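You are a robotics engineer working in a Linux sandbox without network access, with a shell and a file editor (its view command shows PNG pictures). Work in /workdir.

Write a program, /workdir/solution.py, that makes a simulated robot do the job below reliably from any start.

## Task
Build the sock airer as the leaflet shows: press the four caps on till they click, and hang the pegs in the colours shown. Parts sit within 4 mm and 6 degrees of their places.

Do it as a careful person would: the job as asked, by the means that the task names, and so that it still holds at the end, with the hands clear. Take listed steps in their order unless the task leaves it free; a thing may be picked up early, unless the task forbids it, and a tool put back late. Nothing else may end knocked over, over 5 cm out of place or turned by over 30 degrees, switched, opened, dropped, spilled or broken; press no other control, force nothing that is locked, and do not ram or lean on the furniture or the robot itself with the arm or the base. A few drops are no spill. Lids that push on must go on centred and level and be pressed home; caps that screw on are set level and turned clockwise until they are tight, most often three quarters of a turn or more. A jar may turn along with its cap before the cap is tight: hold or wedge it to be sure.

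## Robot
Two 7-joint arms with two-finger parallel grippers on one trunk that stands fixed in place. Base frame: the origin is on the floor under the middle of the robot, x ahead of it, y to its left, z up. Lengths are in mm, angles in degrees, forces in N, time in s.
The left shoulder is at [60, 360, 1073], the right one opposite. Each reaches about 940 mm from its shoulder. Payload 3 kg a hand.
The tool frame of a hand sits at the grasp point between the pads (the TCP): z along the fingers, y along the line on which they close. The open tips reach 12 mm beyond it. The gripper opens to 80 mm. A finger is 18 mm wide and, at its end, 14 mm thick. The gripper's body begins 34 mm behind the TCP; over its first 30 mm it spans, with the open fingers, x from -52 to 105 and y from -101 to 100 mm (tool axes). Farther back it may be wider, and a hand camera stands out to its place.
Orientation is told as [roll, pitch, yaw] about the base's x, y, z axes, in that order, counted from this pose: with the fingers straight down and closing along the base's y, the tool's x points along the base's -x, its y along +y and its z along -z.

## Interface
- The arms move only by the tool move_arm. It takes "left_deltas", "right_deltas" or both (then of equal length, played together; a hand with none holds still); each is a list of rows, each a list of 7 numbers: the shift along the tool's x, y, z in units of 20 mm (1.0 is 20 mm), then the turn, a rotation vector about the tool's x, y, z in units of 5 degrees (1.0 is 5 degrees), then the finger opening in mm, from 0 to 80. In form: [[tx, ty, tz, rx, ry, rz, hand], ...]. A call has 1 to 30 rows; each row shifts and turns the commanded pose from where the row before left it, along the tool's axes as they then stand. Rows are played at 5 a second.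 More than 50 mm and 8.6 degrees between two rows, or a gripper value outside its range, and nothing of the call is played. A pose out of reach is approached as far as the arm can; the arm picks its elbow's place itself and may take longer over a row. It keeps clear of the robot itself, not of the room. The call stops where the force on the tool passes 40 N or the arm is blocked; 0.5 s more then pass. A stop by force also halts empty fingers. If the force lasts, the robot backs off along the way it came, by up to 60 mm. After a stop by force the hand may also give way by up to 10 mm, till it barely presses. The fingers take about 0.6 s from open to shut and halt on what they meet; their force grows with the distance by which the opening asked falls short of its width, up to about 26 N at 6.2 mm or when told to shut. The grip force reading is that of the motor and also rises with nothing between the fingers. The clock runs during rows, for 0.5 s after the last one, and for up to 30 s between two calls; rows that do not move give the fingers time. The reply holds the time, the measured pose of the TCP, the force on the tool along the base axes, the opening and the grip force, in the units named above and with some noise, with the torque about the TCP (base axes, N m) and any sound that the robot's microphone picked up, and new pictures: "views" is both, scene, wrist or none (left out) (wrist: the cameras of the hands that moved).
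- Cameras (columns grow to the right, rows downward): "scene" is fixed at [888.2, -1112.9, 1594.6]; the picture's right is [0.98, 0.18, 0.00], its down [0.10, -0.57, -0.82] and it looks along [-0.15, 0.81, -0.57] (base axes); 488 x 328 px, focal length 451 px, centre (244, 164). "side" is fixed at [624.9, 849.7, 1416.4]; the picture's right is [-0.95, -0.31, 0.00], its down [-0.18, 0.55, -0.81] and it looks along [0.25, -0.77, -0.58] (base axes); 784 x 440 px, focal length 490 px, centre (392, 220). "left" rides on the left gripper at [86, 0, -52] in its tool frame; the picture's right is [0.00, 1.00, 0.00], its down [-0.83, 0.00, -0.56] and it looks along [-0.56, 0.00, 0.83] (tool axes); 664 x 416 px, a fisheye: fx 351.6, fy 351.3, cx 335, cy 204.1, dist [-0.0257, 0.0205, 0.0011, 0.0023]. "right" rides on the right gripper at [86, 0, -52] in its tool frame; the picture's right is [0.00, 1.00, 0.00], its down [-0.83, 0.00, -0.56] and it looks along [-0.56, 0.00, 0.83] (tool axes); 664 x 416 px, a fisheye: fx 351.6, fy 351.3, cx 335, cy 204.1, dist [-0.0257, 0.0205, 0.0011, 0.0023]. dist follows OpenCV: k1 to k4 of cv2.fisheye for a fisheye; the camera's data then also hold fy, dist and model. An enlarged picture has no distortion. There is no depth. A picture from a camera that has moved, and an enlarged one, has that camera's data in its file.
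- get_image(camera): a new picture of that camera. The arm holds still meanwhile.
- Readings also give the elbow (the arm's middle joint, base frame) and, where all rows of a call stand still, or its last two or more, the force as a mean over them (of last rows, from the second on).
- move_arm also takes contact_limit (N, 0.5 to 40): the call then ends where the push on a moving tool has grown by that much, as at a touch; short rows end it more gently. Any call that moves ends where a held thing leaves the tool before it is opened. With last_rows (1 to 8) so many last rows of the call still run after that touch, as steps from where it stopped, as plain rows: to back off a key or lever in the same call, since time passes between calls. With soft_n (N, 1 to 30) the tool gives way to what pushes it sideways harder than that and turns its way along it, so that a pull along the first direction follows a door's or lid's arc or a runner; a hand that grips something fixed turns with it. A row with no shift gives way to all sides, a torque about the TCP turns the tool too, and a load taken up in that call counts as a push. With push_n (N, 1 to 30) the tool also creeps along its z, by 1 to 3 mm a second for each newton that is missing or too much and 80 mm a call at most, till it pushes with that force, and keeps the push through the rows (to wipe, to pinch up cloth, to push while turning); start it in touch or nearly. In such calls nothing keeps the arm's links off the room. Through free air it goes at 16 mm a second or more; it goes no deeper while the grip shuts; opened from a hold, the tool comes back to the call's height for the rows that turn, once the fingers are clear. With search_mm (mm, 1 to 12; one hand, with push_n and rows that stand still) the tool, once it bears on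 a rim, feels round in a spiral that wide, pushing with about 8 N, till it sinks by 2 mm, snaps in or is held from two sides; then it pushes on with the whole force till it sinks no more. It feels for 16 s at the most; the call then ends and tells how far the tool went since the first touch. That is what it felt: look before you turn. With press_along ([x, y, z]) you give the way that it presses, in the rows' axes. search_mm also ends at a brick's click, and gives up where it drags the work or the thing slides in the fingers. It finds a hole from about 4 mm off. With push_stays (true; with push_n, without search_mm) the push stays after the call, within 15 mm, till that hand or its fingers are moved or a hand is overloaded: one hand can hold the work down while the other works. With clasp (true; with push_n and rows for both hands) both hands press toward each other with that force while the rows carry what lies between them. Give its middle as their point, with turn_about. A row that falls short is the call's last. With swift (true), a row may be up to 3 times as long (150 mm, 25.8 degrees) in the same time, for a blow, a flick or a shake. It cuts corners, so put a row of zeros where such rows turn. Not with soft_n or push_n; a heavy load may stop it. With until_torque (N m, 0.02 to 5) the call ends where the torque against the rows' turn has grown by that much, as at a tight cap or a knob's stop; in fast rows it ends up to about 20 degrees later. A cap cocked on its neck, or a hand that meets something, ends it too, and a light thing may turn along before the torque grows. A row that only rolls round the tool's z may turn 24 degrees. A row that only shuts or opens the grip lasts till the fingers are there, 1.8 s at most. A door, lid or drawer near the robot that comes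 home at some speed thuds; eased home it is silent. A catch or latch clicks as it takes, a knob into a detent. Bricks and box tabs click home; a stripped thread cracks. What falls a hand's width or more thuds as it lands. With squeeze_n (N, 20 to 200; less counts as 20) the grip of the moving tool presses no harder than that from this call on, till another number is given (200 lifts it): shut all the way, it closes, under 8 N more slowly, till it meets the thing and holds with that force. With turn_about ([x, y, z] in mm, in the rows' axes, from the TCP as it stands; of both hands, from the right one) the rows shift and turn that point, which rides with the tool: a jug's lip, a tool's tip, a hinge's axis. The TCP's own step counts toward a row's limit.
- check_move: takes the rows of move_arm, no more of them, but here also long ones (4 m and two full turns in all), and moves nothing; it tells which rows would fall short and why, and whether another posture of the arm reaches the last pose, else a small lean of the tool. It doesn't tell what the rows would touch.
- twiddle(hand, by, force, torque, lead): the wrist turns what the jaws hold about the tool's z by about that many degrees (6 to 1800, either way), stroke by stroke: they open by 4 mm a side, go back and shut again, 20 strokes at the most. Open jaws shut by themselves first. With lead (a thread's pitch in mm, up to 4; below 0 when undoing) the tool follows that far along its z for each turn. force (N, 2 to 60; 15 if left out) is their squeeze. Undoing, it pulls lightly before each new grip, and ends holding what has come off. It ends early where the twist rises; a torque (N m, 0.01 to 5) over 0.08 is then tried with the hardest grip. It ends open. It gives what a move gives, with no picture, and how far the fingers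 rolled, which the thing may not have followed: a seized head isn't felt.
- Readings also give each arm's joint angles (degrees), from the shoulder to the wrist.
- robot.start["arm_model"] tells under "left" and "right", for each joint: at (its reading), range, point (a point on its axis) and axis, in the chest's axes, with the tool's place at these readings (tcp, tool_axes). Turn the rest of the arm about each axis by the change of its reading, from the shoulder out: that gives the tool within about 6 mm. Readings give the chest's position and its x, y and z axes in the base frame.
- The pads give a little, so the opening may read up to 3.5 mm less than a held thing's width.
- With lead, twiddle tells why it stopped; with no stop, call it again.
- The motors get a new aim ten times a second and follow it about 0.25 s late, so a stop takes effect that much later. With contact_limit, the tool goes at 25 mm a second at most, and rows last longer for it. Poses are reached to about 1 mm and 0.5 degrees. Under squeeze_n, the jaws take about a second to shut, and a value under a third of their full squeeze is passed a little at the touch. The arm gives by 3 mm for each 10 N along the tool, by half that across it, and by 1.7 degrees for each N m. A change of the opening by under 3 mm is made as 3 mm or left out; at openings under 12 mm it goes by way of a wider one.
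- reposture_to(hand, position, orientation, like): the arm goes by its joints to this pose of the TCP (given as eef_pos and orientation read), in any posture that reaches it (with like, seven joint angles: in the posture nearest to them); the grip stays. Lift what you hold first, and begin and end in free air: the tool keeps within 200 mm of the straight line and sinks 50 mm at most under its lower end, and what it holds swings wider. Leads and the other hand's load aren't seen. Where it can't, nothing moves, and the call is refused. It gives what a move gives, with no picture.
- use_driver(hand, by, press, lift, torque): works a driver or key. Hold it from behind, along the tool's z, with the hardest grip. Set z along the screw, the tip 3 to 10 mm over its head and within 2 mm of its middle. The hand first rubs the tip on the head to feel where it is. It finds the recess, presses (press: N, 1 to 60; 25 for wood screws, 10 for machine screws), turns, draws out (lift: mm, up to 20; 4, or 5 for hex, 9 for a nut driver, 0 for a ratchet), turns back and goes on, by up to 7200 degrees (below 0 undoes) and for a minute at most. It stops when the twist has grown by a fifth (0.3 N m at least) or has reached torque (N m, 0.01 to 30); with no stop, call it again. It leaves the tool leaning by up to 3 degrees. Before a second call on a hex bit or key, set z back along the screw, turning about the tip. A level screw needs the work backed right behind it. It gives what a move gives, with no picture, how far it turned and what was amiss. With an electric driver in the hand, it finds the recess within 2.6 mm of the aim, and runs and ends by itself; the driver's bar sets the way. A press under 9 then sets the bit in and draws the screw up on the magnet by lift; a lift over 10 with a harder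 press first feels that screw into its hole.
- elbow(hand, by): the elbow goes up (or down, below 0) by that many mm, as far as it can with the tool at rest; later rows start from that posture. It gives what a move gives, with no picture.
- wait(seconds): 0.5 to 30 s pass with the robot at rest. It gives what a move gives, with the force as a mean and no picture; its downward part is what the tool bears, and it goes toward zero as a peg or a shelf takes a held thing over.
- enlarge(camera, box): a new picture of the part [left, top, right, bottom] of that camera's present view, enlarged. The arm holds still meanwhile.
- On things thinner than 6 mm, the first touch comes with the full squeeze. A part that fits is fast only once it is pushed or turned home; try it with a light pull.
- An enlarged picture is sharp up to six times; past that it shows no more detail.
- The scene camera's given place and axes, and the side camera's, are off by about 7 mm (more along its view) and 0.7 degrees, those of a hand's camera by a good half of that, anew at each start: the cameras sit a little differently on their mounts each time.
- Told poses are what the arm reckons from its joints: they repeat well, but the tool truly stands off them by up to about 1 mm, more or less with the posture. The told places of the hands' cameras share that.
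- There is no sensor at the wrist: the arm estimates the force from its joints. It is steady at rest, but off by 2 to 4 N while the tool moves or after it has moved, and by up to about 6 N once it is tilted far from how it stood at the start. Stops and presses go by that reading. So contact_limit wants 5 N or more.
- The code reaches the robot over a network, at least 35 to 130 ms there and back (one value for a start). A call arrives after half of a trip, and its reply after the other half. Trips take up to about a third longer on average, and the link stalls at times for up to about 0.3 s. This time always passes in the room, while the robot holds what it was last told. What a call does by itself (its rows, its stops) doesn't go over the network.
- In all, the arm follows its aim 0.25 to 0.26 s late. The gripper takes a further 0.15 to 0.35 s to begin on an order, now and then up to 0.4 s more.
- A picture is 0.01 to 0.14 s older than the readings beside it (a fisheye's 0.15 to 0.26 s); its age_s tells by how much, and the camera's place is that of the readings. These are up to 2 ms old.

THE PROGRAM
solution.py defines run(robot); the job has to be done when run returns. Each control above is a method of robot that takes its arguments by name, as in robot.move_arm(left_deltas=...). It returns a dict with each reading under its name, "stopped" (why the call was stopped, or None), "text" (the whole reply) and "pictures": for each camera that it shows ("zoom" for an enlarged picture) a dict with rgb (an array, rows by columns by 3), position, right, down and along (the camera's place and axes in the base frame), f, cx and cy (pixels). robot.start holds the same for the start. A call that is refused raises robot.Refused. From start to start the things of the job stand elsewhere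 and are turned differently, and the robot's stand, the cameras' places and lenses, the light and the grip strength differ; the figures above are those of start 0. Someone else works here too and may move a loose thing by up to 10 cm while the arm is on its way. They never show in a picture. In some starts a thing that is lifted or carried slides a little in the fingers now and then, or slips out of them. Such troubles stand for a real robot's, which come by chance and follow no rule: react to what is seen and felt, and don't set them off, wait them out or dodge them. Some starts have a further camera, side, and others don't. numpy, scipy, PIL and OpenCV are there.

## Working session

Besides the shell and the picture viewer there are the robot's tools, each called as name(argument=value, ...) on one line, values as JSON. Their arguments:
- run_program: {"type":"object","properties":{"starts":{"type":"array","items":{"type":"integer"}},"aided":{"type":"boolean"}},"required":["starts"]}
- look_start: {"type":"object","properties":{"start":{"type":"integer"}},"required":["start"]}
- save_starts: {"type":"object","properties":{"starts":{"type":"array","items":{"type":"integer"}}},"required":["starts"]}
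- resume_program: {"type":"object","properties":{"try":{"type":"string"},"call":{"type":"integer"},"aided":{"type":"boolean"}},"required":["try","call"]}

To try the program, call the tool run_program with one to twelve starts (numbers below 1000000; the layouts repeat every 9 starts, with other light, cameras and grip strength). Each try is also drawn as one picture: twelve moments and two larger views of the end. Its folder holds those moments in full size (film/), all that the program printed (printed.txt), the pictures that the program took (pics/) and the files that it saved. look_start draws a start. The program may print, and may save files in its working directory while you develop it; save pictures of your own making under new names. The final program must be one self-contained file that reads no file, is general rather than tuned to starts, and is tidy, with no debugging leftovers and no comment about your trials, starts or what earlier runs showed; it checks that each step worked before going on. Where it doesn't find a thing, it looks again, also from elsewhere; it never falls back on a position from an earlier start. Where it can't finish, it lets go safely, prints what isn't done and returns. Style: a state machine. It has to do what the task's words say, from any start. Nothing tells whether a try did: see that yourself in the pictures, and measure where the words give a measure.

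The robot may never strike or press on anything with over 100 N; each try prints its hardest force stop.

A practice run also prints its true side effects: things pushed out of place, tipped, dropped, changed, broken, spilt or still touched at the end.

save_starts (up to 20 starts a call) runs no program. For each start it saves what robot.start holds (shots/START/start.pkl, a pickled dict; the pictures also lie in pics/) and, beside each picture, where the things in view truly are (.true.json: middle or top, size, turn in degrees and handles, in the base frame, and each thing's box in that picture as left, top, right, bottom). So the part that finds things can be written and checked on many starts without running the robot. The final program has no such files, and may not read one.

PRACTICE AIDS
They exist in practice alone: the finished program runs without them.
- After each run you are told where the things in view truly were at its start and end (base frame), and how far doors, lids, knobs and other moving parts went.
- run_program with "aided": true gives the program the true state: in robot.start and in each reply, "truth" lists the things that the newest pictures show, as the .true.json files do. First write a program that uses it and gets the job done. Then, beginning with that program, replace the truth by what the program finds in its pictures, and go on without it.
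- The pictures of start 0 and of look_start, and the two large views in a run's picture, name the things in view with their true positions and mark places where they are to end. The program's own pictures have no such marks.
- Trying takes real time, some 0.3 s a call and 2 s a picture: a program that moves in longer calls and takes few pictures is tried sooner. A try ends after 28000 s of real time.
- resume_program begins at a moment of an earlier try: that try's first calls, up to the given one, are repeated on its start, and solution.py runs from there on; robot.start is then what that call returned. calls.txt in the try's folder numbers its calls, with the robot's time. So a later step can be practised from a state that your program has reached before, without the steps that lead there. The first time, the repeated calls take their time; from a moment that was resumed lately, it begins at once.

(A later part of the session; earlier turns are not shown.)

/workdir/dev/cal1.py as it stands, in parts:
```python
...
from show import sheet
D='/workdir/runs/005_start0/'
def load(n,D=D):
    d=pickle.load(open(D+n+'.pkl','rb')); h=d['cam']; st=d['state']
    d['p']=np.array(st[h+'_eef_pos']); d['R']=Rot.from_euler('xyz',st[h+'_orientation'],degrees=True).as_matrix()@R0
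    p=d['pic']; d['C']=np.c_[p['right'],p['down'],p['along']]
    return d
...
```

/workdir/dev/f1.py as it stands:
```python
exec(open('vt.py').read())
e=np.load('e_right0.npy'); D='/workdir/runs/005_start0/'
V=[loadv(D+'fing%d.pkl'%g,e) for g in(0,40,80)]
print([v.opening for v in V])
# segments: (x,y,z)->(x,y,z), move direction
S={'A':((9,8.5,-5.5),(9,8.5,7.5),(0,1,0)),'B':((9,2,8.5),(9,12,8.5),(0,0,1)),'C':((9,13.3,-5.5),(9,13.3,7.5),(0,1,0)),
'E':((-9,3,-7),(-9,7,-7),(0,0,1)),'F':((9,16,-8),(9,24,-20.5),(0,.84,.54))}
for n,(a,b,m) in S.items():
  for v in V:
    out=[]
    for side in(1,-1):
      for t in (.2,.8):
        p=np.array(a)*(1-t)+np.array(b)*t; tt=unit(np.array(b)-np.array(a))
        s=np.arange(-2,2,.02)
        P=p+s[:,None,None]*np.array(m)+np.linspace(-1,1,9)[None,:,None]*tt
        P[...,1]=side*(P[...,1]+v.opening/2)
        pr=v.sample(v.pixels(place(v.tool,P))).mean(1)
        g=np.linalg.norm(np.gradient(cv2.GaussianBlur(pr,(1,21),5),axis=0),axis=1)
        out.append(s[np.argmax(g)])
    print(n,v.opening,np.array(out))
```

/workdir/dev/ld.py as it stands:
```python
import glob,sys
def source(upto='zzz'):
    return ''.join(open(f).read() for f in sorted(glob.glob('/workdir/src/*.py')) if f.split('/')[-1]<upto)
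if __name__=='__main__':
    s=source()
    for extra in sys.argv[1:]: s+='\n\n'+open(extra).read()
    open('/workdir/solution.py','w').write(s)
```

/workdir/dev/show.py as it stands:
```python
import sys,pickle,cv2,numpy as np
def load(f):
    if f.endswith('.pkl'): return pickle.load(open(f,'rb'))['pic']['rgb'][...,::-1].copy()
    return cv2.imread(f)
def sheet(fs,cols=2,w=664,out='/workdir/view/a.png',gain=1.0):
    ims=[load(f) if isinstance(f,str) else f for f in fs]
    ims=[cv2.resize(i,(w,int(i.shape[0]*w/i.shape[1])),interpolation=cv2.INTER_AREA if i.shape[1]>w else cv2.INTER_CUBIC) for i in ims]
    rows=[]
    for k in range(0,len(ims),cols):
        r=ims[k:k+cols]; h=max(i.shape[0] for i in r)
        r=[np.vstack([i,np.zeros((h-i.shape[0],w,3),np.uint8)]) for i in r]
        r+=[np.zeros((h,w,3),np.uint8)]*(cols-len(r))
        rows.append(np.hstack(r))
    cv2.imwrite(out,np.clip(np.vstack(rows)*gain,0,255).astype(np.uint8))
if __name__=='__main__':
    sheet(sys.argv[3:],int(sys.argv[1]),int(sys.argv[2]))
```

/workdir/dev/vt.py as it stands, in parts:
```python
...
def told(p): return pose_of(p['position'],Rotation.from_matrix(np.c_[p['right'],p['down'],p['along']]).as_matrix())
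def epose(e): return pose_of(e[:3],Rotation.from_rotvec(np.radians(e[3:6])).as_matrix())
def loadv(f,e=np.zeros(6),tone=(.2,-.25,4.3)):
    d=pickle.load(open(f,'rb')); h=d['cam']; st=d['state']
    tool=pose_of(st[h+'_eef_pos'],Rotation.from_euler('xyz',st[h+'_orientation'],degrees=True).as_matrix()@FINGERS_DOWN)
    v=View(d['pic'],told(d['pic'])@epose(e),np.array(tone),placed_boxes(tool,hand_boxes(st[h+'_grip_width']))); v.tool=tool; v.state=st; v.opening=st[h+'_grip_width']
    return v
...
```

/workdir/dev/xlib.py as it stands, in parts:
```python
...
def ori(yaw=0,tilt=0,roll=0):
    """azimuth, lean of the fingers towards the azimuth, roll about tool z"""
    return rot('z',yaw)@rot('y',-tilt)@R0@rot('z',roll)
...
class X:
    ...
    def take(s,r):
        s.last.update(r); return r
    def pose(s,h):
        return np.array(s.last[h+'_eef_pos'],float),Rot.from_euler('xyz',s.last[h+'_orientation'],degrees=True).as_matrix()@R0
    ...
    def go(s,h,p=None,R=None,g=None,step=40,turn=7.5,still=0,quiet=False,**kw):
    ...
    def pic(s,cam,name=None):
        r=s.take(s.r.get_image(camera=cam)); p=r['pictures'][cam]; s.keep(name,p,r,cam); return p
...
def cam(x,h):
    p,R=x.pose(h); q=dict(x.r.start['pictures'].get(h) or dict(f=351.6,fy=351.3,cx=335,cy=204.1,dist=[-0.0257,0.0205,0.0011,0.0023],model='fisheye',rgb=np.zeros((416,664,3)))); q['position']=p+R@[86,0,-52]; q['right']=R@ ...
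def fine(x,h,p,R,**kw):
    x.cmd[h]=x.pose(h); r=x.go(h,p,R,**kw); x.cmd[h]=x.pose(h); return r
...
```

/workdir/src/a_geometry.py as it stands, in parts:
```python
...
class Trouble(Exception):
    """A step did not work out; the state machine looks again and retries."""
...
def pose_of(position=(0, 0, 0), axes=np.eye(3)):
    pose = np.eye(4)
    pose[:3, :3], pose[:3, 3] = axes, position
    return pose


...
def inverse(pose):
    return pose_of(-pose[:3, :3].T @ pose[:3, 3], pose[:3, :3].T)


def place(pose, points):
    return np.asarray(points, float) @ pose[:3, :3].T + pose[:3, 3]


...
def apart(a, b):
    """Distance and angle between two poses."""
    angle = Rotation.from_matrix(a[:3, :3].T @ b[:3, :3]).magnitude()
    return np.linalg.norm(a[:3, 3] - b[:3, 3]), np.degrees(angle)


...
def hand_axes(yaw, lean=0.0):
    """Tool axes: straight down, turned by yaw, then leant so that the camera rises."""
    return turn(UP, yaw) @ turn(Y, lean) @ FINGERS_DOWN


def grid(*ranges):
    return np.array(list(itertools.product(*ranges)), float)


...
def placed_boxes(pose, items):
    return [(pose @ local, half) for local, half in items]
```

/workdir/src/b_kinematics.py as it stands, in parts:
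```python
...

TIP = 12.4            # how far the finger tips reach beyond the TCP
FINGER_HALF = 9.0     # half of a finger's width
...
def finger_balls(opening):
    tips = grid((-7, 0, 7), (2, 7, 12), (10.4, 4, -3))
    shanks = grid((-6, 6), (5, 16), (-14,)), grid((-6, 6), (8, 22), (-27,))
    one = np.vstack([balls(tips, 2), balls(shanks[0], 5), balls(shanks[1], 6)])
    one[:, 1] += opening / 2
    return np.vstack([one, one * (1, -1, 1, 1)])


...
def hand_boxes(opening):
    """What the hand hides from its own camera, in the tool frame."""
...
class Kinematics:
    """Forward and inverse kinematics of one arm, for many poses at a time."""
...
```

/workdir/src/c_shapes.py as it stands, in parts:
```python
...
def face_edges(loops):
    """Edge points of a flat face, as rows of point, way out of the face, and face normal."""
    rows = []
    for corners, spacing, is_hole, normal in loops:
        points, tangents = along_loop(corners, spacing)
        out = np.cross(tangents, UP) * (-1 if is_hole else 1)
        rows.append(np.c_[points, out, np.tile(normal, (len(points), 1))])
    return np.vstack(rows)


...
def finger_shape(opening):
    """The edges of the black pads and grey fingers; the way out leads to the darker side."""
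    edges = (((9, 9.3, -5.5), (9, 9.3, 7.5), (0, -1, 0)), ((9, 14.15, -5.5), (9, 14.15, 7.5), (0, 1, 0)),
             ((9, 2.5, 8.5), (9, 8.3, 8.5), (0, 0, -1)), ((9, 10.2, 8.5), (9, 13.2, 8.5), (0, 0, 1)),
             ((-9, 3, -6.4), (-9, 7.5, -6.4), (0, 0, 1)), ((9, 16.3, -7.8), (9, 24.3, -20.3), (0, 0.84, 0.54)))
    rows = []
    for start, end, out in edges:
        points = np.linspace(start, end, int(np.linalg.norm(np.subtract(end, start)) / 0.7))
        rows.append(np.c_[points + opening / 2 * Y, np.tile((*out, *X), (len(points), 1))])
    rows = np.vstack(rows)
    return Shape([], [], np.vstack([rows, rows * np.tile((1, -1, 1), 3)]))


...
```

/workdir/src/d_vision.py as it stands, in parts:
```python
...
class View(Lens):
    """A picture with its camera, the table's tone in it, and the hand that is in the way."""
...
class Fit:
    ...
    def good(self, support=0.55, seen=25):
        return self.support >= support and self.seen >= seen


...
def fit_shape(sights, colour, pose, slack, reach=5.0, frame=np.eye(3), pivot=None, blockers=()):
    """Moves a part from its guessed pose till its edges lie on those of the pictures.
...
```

View /workdir/view/a.png

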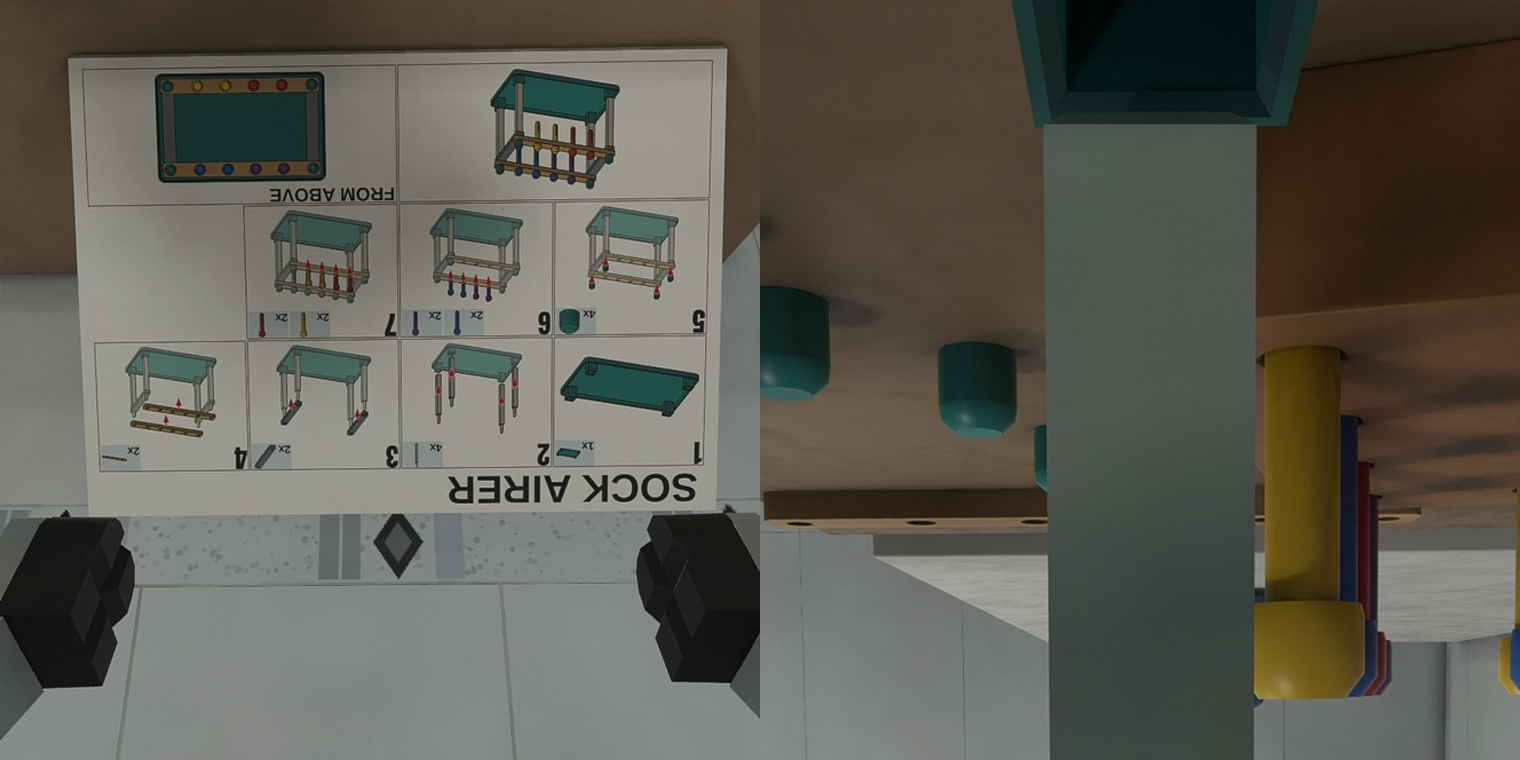

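```bash
cd /workdir/dev; cat cal1.py; cat > f3.py <<'EOF'
exec(open('vt.py').read())
D='/workdir/runs/005_start0/'
for k in range(0,13):
    v=loadv(D+'cal%d.pkl'%k); print((inverse(v.tool)@v.pose)[:3,3], v.tool[:3,:3]@((inverse(v.tool)@v.pose)[:3,3]-[86,0,-52]), v.state['text'][:150].replace('\n',' ') if k==0 else '')
import json,glob
for f in sorted(glob.glob('/workdir/runs/006_start0/*.pkl')):
    d=pickle.load(open(f,'rb'))
    if d['cam'] in('left','right') and d['pic'].get('model'):
        v=loadv(f); M=inverse(v.tool)@v.pose; print(f[-14:],M[:3,3],M[:3,2]*100,M[:3,0]*100)
EOF
python3 f3.py
```

```text
import sys; sys.path.insert(0,'/workdir/dev')
from xlib import *
from scipy.optimize import least_squares
from show import sheet
D='/workdir/runs/005_start0/'
def load(n,D=D):
    d=pickle.load(open(D+n+'.pkl','rb')); h=d['cam']; st=d['state']
    d['p']=np.array(st[h+'_eef_pos']); d['R']=Rot.from_euler('xyz',st[h+'_orientation'],degrees=True).as_matrix()@R0
    p=d['pic']; d['C']=np.c_[p['right'],p['down'],p['along']]
    return d
def corr(p,e):
    q=dict(p); C=np.c_[p['right'],p['down'],p['along']]
    q['position']=p['position']+C@e[:3]; C=C@Rot.from_rotvec(np.radians(e[3:6])).as_matrix()
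    q['right'],q['down'],q['along']=C.T; return q
def ray(p,uv):
    uv=np.atleast_2d(uv); r=p['along']+np.outer((uv[:,0]-p['cx'])/p['f'],p['right'])+np.outer((uv[:,1]-p['cy'])/p['f'],p['down']); return r/np.linalg.norm(r,axis=1)[:,None]
def plane(p,uv,z):
    r=ray(p,uv); return p['position']+r*((z-p['position'][2])/r[:,2])[:,None]
def hole(p,c,z=752):
    g=cv2.GaussianBlur(p['rgb'].astype(np.float32).mean(2),(0,0),1.0)
    a=np.linspace(0,2*np.pi,48,endpoint=False); u=np.c_[np.cos(a),np.sin(a),0*a]
    def samp(P):
        uv=project(p,P.reshape(-1,3)).astype(np.float32)-.5
        return cv2.remap(g,uv[:,0].reshape(P.shape[:-1]),uv[:,1].reshape(P.shape[:-1]),cv2.INTER_LINEAR)
    off=np.stack(np.meshgrid(np.arange(-9,9.1,.5),np.arange(-9,9.1,.5),[0]),-1).reshape(-1,3)
    sc=(samp(c+off[:,None]+u*7.2)-samp(c+off[:,None]+u*5)).mean(1); c=c+off[sc.argmax()]; r=6.
    for it in range(3):
        t=np.arange(-1.3,1.31,.05); I=samp(c+u[:,None]*(r+t)[None,:,None]); d=np.gradient(I,axis=1); d=cv2.GaussianBlur(d,(0,0),sigmaX=2,sigmaY=.1)
        Q=c+u*(r+t[d.argmax(1)])[:,None]
        s=least_squares(lambda x:np.linalg.norm(Q[:,:2]-x[:2],axis=1)-x[2],[*c[:2],r],loss='cauchy',f_scale=.1); c=np.array([*s.x[:2],z]); r=s.x[2]
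    return c,r,np.median(abs(s.fun))
if __name__=='__main__':
    H=[np.array([cx,cy,752.])+rot('z',yw)@[a,0,0] for cx,cy,yw in[(619,-12,-88),(681,-43,-86)] for a in(128,75,25,-25)]
    obs=[];V=[load('cal%d'%k) for k in range(13)]
    for k,d in enumerate(V):
        p=d['pic']
        if k<2: print(d['R'].T@(p['position']-d['p']),(d['R'].T@d['C']).round(4).tolist())
        for j,c in enumerate(H):
            uv=project(p,c)[0]
            if uv.min()<45 or uv.max()>620: continue
            c2,r,e=hole(p,c)
            if e<.09: obs.append((k,j,project(p,c2)[0],r))
    print(len(obs))
    def res(x):
        P=x[6:].reshape(-1,3); o=[]
        for k,j,uv,r in obs:
            q=corr(V[k]['pic'],x[:6]); o.append((project(q,P[j])[0]-uv)/q['f']*np.linalg.norm(q['position']-P[j]))
        return np.ravel(o)
    s=least_squares(res,np.r_[np.zeros(6),np.ravel(H)],loss='soft_l1',f_scale=.3)
    print('e',s.x[:6]); P=s.x[6:].reshape(-1,3); print(P); print(np.linalg.norm(np.diff(P,axis=0),axis=1))
    r=s.fun.reshape(-1,2); print('rms',r.std())
    for k in range(13): print(k,r[[o[0]==k for o in obs]].mean(0),r[[o[0]==k for o in obs]].std(0))
    for j in range(8): print(j,np.mean([o[3] for o in obs if o[1]==j]))
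    np.save('/workdir/dev/e_right0.npy',s.x[:6])
[ 85.7    0.15 -52.8 ] [0.3  0.15 0.8 ] 1.71 times; it has an f, cx and cy of its own
[ 85.6    0.55 -52.8 ] [0.4  0.55 0.8 ] 
[ 85.6    0.15 -52.6 ] [0.4  0.15 0.6 ] 
[ 85.52  -0.21 -52.75] [0.42 0.31 0.75] 
[ 86.47  -0.53 -53.  ] [ 0.69 -0.14  1.  ] 
[ 86.94  -0.66 -53.15] [0.99 0.58 1.15] 
[ 87.42  -0.7  -52.44] [1.06 0.58 1.11] 
[ 86.11  -0.81 -53.05] [ 0.81 -0.11  1.05] 
[ 85.62   0.31 -53.  ] [0.38 0.31 1.  ] 
[ 86.47   0.65 -52.8 ] [0.33 0.73 0.8 ] 
[ 86.95   0.5  -53.2 ] [0.66 0.84 1.2 ] 
[ 85.71   0.32 -53.05] [0.29 0.33 1.05] 
[ 85.09   0.19 -52.67] [0.54 0.19 0.99] 
t0/barheld.pkl [ 86.29  -0.7  -52.9 ] [-56.35  -0.04  82.61] [ -0.   100.     0.05]
tart0/hook.pkl [ 87.2   -0.32 -52.44] [-56.24  -0.07  82.69] [ -0.1  100.     0.01]
t0/legheld.pkl [ 86.8   -0.23 -51.43] [-56.32   0.05  82.63] [  0.01 100.    -0.05]
t0/legover.pkl [ 86.47  -0.09 -51.65] [-56.1    0.01  82.78] [ -0.01 100.    -0.02]
```

```bash
cd /workdir/dev; sed -e "s|    def res(x):|    if len(sys.argv)>1:\n        for d in V: d['pic']['position']=d['p']+d['R']@[86,0,-52]\n    def res(x):|" -e "/np.save/d" cal1.py > cal2.py; python3 cal2.py | sed -n '4,14p'; python3 cal2.py b | sed -n '4,14p'; python3 - <<'EOF'
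import pickle,glob,numpy as np
from scipy.spatial.transform import Rotation
np.set_printoptions(precision=2,suppress=True)
for k in range(0,18):
    st=pickle.load(open('/workdir/shots/%d/start.pkl'%k,'rb')); o=[]
    for h in('left','right'):
        R=Rotation.from_euler('xyz',st[h+'_orientation'],degrees=True).as_matrix()@np.diag([-1,1,-1.])
        o+=[np.array(st[h+'_eef_pos']).round(),st['pictures'][h]['position']-st[h+'_eef_pos']-R@[86,0,-52]]
    print(k,*o)
EOF
```

```text
e [ 2.53  0.36 -3.2  -0.25 -0.62  0.08]
[[ 623.56 -138.76  752.43]
 [ 621.56  -85.6   752.4 ]
 [ 619.68  -35.43  752.39]
 [ 618.     14.66  752.85]
 [ 689.38 -169.73  752.45]
 [ 686.02 -116.64  752.42]
 [ 682.83  -66.52  752.42]
 [ 679.65  -16.44  752.37]]
[ 53.2   50.2   50.12 197.73  53.2   50.21  50.18]
rms 0.2421684369367521
e [ 2.52 -0.08 -2.68 -0.23 -0.66  0.25]
[[ 622.89 -139.    751.08]
 [ 621.06  -85.92  751.1 ]
 [ 619.33  -35.85  751.12]
 [ 617.92   13.86  751.63]
 [ 688.49 -170.1   751.16]
 [ 685.28 -117.1   751.17]
 [ 682.24  -67.09  751.19]
 [ 679.28  -17.08  751.11]]
[ 53.11  50.1   49.73 197.03  53.09  50.1   50.1 ]
rms 0.2905054738047012
0 [546. 148. 980.] [-0.2 -0.3 -0.1] [ 470. -273. 1026.] [0.1  0.45 0.9 ]
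1 [566. 124. 994.] [-0.4  -0.25 -0.3 ] [ 450. -284. 1037.] [ 0.5 -0.2  0.8]
2 [ 574.  187. 1003.] [-0.4  -0.15 -0.1 ] [ 555. -330.  993.] [-0.1 -0.2  0.5]
3 [ 637.  166. 1075.] [-0.31  0.35 -0.65] [ 482. -353. 1055.] [-1.2  0.   1. ]
4 [ 651.  244. 1018.] [-0.5 -0.3 -0.3] [ 538. -324. 1069.] [ 0.11 -0.3   0.75]
5 [619. 157. 988.] [-1.  -0.4 -0.2] [ 495. -280. 1069.] [ 0.3  -0.25  1.1 ]
6 [652. 174. 990.] [-0.3  -0.05 -0.4 ] [ 527. -242. 1075.] [0.51 0.25 0.85]
7 [656. 241. 988.] [ 0.1  -0.05 -0.3 ] [ 330. -681.  988.] [-0.8  0.2  1.2]
8 [ 583.  153. 1055.] [-0.9  0.1 -0.4] [ 544. -294.  998.] [-0.1 -0.7  1. ]
9 [ 616.  236. 1009.] [-0.3 -0.3 -0.4] [ 590. -375. 1014.] [0.2 0.7 0.4]
10 [ 637.  136. 1035.] [-0.5  0.5 -0.1] [ 332. -680. 1027.] [-1.1  0.3  0.7]
11 [ 496.  159. 1083.] [-0.4  -0.25 -0.2 ] [ 326. -685. 1056.] [0.4  0.25 1.2 ]
12 [ 547.  193. 1007.] [-0.3   0.25 -0.5 ] [ 480. -326. 1081.] [-1.1   0.45  1.1 ]
13 [594. 216. 997.] [-0.11  0.25 -0.35] [ 448. -290. 1031.] [-1.21  0.15  0.95]
14 [ 607.  234. 1010.] [-0.31  0.25 -0.15] [ 328. -683. 1005.] [-1.1 -0.2  0.6]
15 [ 597.  234. 1054.] [-0.3  0.1 -0.1] [ 483. -256. 1074.] [-0.6  0.5  0.5]
16 [ 646.  142. 1029.] [-0.4   0.51 -0.3 ] [ 330. -682. 1050.] [-0.4  -1.09  0.6 ]
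17 [ 623.  183. 1083.] [-0.3  0.3 -0.4] [ 455. -301. 1082.] [-1.21 -0.06  0.75]
```

```bash
cd /workdir; cat > dev/e5.py <<'EOF'
def run(robot):
    x=X(robot)
    G=lambda h,p,R,**k: fine(x,h,p,R,quiet=True,**k)
    G('left',[520,420,1000],ori(0,0))
    def probe(h,xy,R,g):
        G(h,[*xy,800],R,g=g); G(h,[*xy,760],R,step=20); G(h,[*xy,758],R,still=1)
        F0=np.array(x.take(robot.wait(seconds=.5))[h+'_ft_force']); o=[]
        for k in range(11):
            x.go(h,x.cmd[h][0]-[0,0,.8],quiet=True,still=2)
            o.append((x.pose(h)[0][2],x.last[h+'_ft_force'][2]-F0[2]))
            if o[-1][1]>7: break
        p=x.pic(h); P,R=x.pose(h)
        print(h,xy,g,'tilt %.0f'%np.degrees(np.arccos(-R[2,2])),'off',p['position']-P-R@[86,0,-52],' '.join('%.1f/%.1f'%a for a in o[-5:]))
        G(h,[*xy,830],R)
    G('right',[620,-540,900],ori(0,0))
    for xy,R,g in [((620,-540),ori(0,0),30),((780,-520),ori(0,0),30),((620,-540),ori(0,0,-170),30),((620,-540),ori(0,0),0),((700,-540),ori(0,15),30),((700,-540),ori(0,30),30),((700,-540),ori(0,45),30)]: probe('right',xy,R,g)
    G('right',[500,-500,1000],ori(0,0))
    for xy,R,g in [((620,480),ori(0,0),30),((780,500),ori(0,0),30),((620,480),ori(0,0,170),30),((700,480),ori(0,30),30)]: probe('left',xy,R,g)
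    print(x.last['text'])
EOF
cat dev/xlib.py dev/e5.py > solution.py
```

```text
(no output)
```

run_program(starts=[0], aided=true)

```text
start 0: the program ran to its end; ended at 218 s after 178 calls; force stops 1, the hardest at 40 N; side effects: none; picture: runs/007_start0/film.png
truly, at the start (base frame, mm): teal airer base middle [836.0, 13.0, 758.0], turned -97.0 degrees; white airer leg middle [852.0, 216.0, 748.0], turned -84.0 degrees; white airer leg middle [830.0, 269.0, 748.0], turned -87.0 degrees; white airer leg middle [830.0, 310.0, 748.0], turned -90.0 degrees; white airer leg middle [849.0, 353.0, 748.0], turned -84.0 degrees; grey end rail middle [624.0, 291.0, 746.0], turned 3.0 degrees; wooden peg bar middle [619.0, -12.0, 746.0], turned -88.0 degrees; grey end rail middle [682.0, 244.0, 746.0], turned -7.0 degrees; wooden peg bar middle [681.0, -43.0, 746.0], turned -86.0 degrees; red dolly peg middle [826.0, -249.0, 786.0], turned -76.0 degrees; red dolly peg middle [790.0, -304.0, 786.0], turned -76.0 degrees; yellow dolly peg middle [769.0, -216.0, 786.0], turned -76.0 degrees; yellow dolly peg middle [848.0, -336.0, 786.0], turned -76.0 degrees; purple dolly peg middle [801.0, -347.0, 786.0], turned -76.0 degrees; purple dolly peg middle [815.0, -205.0, 786.0], turned -76.0 degrees; blue dolly peg middle [837.0, -292.0, 786.0], turned -76.0 degrees
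truly, at the end (base frame, mm): teal airer base middle [836.0, 13.0, 758.0], turned -97.0 degrees; white airer leg middle [852.0, 216.0, 748.0], turned -84.0 degrees; white airer leg middle [830.0, 269.0, 748.0], turned -87.0 degrees; white airer leg middle [830.0, 310.0, 748.0], turned -90.0 degrees; white airer leg middle [849.0, 353.0, 748.0], turned -84.0 degrees; grey end rail middle [624.0, 291.0, 746.0], turned 3.0 degrees; wooden peg bar middle [619.0, -12.0, 746.0], turned -88.0 degrees; grey end rail middle [682.0, 244.0, 746.0], turned -7.0 degrees; wooden peg bar middle [681.0, -43.0, 746.0], turned -86.0 degrees; red dolly peg middle [826.0, -249.0, 786.0], turned -76.0 degrees; red dolly peg middle [790.0, -304.0, 786.0], turned -76.0 degrees; yellow dolly peg middle [769.0, -216.0, 786.0], turned -76.0 degrees; yellow dolly peg middle [848.0, -336.0, 786.0], turned -76.0 degrees; purple dolly peg middle [801.0, -347.0, 786.0], turned -76.0 degrees; purple dolly peg middle [815.0, -205.0, 786.0], turned -76.0 degrees; blue dolly peg middle [837.0, -292.0, 786.0], turned -76.0 degrees
right (620, -540) 30 tilt 0 off [0.1 0.3 1.1] 752.9/1.2 752.1/2.2 752.1/2.3 752.1/3.9 752.1/6.0
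right (780, -520) 30 tilt 0 off [0.12 0.5  0.9 ] 752.6/1.1 752.3/2.9 752.2/3.9 752.2/5.8 752.2/7.5
right (620, -540) 30 tilt 0 off [1.15 0.14 1.2 ] 752.7/0.3 752.2/1.5 752.2/2.8 752.2/4.9 752.2/7.2
right (620, -540) 0 tilt 0 off [0.1  0.15 0.6 ] 752.8/2.0 752.8/2.1 752.5/4.8 752.5/7.0 752.5/9.2
right (700, -540) 30 tilt 15 off [-0.02  0.63  0.7 ] 754.3/0.2 754.2/2.4 754.2/4.4 754.2/6.2 754.2/8.0
right (700, -540) 30 tilt 30 off [0.29 0.12 0.59] 755.3/2.6 755.3/4.4 755.3/6.3 755.3/6.4 755.3/8.3
right (700, -540) 30 tilt 41 off [0.33 0.36 0.79] 766.9/4.2 766.8/4.5 766.5/5.8 766.4/6.2 766.3/7.6
left (620, 480) 30 tilt 0 off [-0.6 -0.6 -0.1] 752.2/0.9 752.2/0.7 752.2/3.3 752.2/5.6 752.2/7.8
left (780, 500) 30 tilt 0 off [-0.5  -0.27 -0.2 ] 752.5/1.0 752.5/1.0 752.4/3.1 752.3/5.1 752.3/6.9
left (620, 480) 30 tilt 0 off [ 0.43 -0.51  0.  ] 752.0/1.0 751.9/3.0 751.9/3.0 751.9/5.5 751.9/7.8
left (700, 480) 30 tilt 30 off [-0.42 -0.46 -0.48] 755.0/1.5 755.0/2.7 755.0/4.7 754.9/6.7 754.9/8.8
time: 217.8
left_eef_pos: [699.6, 480.5, 825.4]
left_orientation: [0.2, -30.1, 0.2]
left_ft_force: [1.8, 2.0, -1.4]
left_torque: [-0.17, 0.05, -0.18]
left_grip_width: 29.4
left_gripper_force: 0.1
left_joint angles: [-17.1, 35.6, 12.7, 118.1, 47.4, -4.5, -56.6]
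left_elbow: [304.0, 416.0, 1283.1]
right_eef_pos: [499.8, -500.3, 998.6]
right_orientation: [0.0, -0.5, 0.0]
right_ft_force: [-0.1, -0.1, 0.3]
right_torque: [-0.15, -0.19, 0.02]
right_grip_width: 30.1
right_gripper_force: 0.0
right_joint angles: [-32.9, -9.7, 15.0, 141.0, 3.5, 48.0, -20.4]
right_elbow: [92.9, -355.9, 1397.9]
left joints allow a turn about the tool's z of: [250.0, -200.0]
chest position: [0.3, 0.4, 1073.0]
chest axes: [[1.0, 0.0001, -0.0003], [-0.0001, 1.0, -0.0001], [0.0003, 0.0001, 1.0]]
stops so far: 1, the hardest at 40 N
```

```bash
cd /workdir/dev; sed -i -e "s|        return np.ravel(o)|        return np.r_[np.ravel(o),(P[:,2]-752)*5]|" -e "s|r=s.fun.reshape(-1,2); print|np.save('e_b.npy',s.x[:6]); r=s.fun[:-8].reshape(-1,2); print|" cal2.py; python3 cal2.py b | sed -n '4p;14p'
python3 - <<'EOF'
s=open('vt.py').read()
s=s.replace("    v=View(d['pic'],told(d['pic'])@epose(e),","""    cam=told(d['pic']); cam[:3,3]=place(tool,(86,0,-52))
    if isinstance(e,np.ndarray) and e.ndim==1:
        M=pose_of((86,0,-52),np.array([[0,1,0],[-.827,0,-.562],[-.562,0,.827]]).T); e=M@epose(e)@inverse(M)
    v=View(d['pic'],tool@e@inverse(tool)@cam,""")
open('vt.py','w').write(s)
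EOF
sed -i 's/e_right0.npy/e_b.npy/' f1.py; python3 f1.py
```

```text
e [ 2.47  0.34 -3.43 -0.23 -0.65  0.24]
rms 0.3254012300619383
[0.0, 40.0, 80.0]
A 0.0 [-0.12 -0.1  -0.22 -0.16]
A 40.0 [0.92 0.92 1.18 0.96]
A 80.0 [0.86 0.82 1.02 0.9 ]
B 0.0 [0.82 0.88 0.76 0.98]
B 40.0 [0.62 0.82 0.74 1.06]
B 80.0 [ 0.64 -0.08  0.86  1.22]
C 0.0 [ 0.   -0.06  0.   -0.02]
C 40.0 [0.92 0.84 1.1  1.08]
C 80.0 [0.88 0.8  1.14 1.1 ]
E 0.0 [1.38 1.32 1.4  1.34]
E 40.0 [1.38 1.32 1.48 1.4 ]
E 80.0 [1.32 1.3  1.5  1.46]
F 0.0 [-0.34 -0.42 -0.22 -0.26]
F 40.0 [0.62 0.68 0.86 0.98]
F 80.0 [0.66 0.86 1.   1.26]
```

```bash
cd /workdir; python3 - <<'EOF'
s=open('src/c_shapes.py').read()
a=s.index('    edges = (((9, 9.3'); b=s.index('    rows = []\n    for start, end, out')
s=s[:a]+'''    edges = (((9, 9.45, -4.7), (9, 9.45, 8.3), -Y), ((9, 14.25, -4.7), (9, 14.25, 8.3), Y),
             ((9, 2.5, 9.3), (9, 8.4, 9.3), -UP), ((9, 10.4, 9.3), (9, 13.2, 9.3), UP),
             ((-9, 3, -5.6), (-9, 7.5, -5.6), UP), ((9, 16.7, -7.55), (9, 24.7, -20.05), (0, 0.84, 0.54)))
'''+s[b:]
open('src/c_shapes.py','w').write(s)
s=open('src/b_kinematics.py').read()
s=s.replace("TIP = 12.4  ","TIP = 12.1  ").replace("(10.4, 4, -3)","(10.1, 4, -3)")
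open('src/b_kinematics.py','w').write(s)
EOF
cat > src/e_arm.py <<'EOF'

# --------------------------------------------------------------------------
# Driving an arm
# --------------------------------------------------------------------------

ROW_SHIFT, ROW_TURN, MOST_ROWS = 42.0, 8.0, 30


def between(start, end, share):
    change = Rotation.from_matrix(start[:3, :3].T @ end[:3, :3]).as_rotvec()
    return pose_of(start[:3, 3] + share * (end[:3, 3] - start[:3, 3]),
                   start[:3, :3] @ Rotation.from_rotvec(share * change).as_matrix())


def paced(path, step):
    """Cuts a path into rows of at most that step, which start and end gently."""
    spans = [max(shift / step, angle / ROW_TURN, 1e-6) for shift, angle in map(apart, path, path[1:])]
    run = np.r_[0, np.cumsum(spans)]
    speeds = np.ones(max(1, int(np.ceil(run[-1]))))
    if step > 15:
        speeds = np.r_[0.5, speeds[1:], 0.6, 0.25]
    poses = []
    for at in np.cumsum(speeds) / speeds.sum() * run[-1]:
        k = min(np.searchsorted(run, at), len(spans)) - 1
        poses.append(between(path[k], path[k + 1], (at - run[k]) / spans[k]))
    return poses


def picture_pose(picture):
    axes = np.c_[picture["right"], picture["down"], picture["along"]]
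    return pose_of(picture["position"], Rotation.from_matrix(axes).as_matrix())


class Arm:
    """One arm with its hand and the camera on it."""

    def __init__(self, robot, name):
        self.robot, self.name, self.side = robot, name, 1 if name == "left" else -1
        chest = pose_of(robot.start["chest position"], np.array(robot.start["chest axes"]).T)
        self.kinematics = Kinematics(robot.start["arm_model"][name], chest, -self.side)
        self.read(robot.start)
        self.asked = self.opening
        self.picture = robot.start["pictures"].get(name) or self.snap()
        self.mount = inverse(self.pose) @ picture_pose(self.picture)    # the camera, as told
        self.mount_error = np.eye(4)
        self.table_tone = np.zeros(3)
        self.load, self.hold = None, None                               # a held part and its place in the hand

    def read(self, reply):
        name = self.name
        axes = Rotation.from_euler("xyz", reply[name + "_orientation"], degrees=True).as_matrix()
        self.pose = pose_of(reply[name + "_eef_pos"], axes @ FINGERS_DOWN)
        self.joints = np.array(reply[name + "_joint angles"], float)
        self.opening = reply[name + "_grip_width"]
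        return reply

    def follow(self, path, step=ROW_SHIFT, rest=0, **options):
        """Plays a path from the present pose; gives the last reply."""
        poses = [self.pose] + paced([self.pose] + list(path), step)
        rows = []
        for before, after in zip(poses, poses[1:]):
            change = inverse(before) @ after
            turning = Rotation.from_matrix(change[:3, :3]).as_rotvec(degrees=True)
            rows.append([float(v) for v in (*change[:3, 3] / 20, *turning / 5, self.asked)])
        return self.play(rows + [self.still_row()] * rest, **options)

    def still_row(self):
        return [0.0] * 6 + [float(self.asked)]

    def play(self, rows, **options):
        for chunk in np.array_split(np.array(rows), -(-len(rows) // MOST_ROWS)):
            reply = self.read(self.robot.move_arm(**{self.name + "_deltas": chunk.tolist()}, **options))
            if reply["stopped"]:
                break
        if self.load:
            self.load.pose = self.pose @ self.hold
        return reply

    def go(self, *path, step=ROW_SHIFT, rest=0):
        """A move through free air, which has to arrive."""
        stopped = self.follow(path, step, rest)["stopped"]
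        self.check_load()
        shift, angle = apart(self.pose, path[-1])
        if stopped or shift > 20 or angle > 5:
            raise Trouble(f"the {self.name} arm did not arrive: {stopped or 'out of reach'}")

    def settle(self, pose, tolerance=0.5):
        for _ in range(3):
            shift, angle = apart(self.pose, pose)
            if shift < tolerance and angle < tolerance:
                break
            self.go(pose, step=10)

    def feel(self, pose, limit=8.0, step=5.0):
        """Moves slowly till there or till something pushes back; gives the reply."""
        reply = self.follow([pose], step, contact_limit=limit)
        self.check_load()
        return reply

    def grip(self, opening):
        self.asked = opening
        return self.play([self.still_row()])

    def holds(self, width):
        return width - 4.5 < self.opening < width + 1.5

    def check_load(self):
        if self.load and self.opening < 0.4 * self.load.shape.width:
            raise Trouble(f"the {self.load.kind} has slipped from the {self.name} hand")

    def snap(self):
        return self.read(self.robot.get_image(camera=self.name))["pictures"][self.name]

    def view_of(self, picture):
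        told = pose_of(place(self.pose, self.mount[:3, 3]), picture_pose(picture)[:3, :3])
        camera = self.pose @ self.mount_error @ inverse(self.pose) @ told
        return View(picture, camera, self.table_tone, placed_boxes(self.pose, hand_boxes(self.opening)))

    def look(self):
        view = self.view_of(self.snap())
        self.check_load()
        return view

    def enlarge(self, corners):
        reply = self.robot.enlarge(camera=self.name, box=[int(v) for v in corners])
        return self.view_of(reply["pictures"]["zoom"])

    def calibrate(self, shots):
        """Finds how the camera really sits, from pictures of the fingers: (picture, opening)."""
        sights = [(View(picture, self.mount, np.zeros(3)), finger_shape(opening)) for picture, opening in shots]
        frame, eye = self.mount[:3, :3], self.mount[:3, 3]
        fits = [fit_shape(sights, None, pose_of(frame @ guess), (2.5, 2.5, 4, 0.25, 0.25, 0.25), 3, frame, eye)
                for guess in grid((0, -3, 3), (0, -3, 3), (0, -5, 5))]
        best = max(fits, key=lambda fit: fit.support)
        if best.good(0.6):
            self.mount_error = inverse(best.pose)
        return best.good(0.6)
EOF
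cat > dev/e6.py <<'EOF'
import pickle,time
def run(robot):
    out={'start':robot.start}
    for name in('left','right'):
        arm=Arm(robot,name); s=arm.side
        for k,(x,z,lean,g) in enumerate(((620,1030,-15,80),(640,1060,15,30))):
            arm.asked=g
            arm.go(pose_of((x,s*230,z),hand_axes(0,-lean)),rest=2)
            p=arm.snap(); out[name,k]=dict(pic=p,pose=arm.pose,opening=arm.opening,joints=arm.joints)
            print(name,arm.pose[:3,3],arm.pose[:3,2].round(2),arm.joints,arm.opening,p['age_s'])
    out['truth']=robot.get_image(camera='scene').get('truth')
    pickle.dump(out,open('survey.pkl','wb'))
EOF
python3 dev/ld.py dev/e6.py; python3 -c "
import solution as s; print(s.hand_axes(0,-15)[:,2], s.hand_axes(0,-15)[:,0])"
```

```text
[ 0.25881905  0.         -0.96592583] [-0.96592583  0.         -0.25881905]
```

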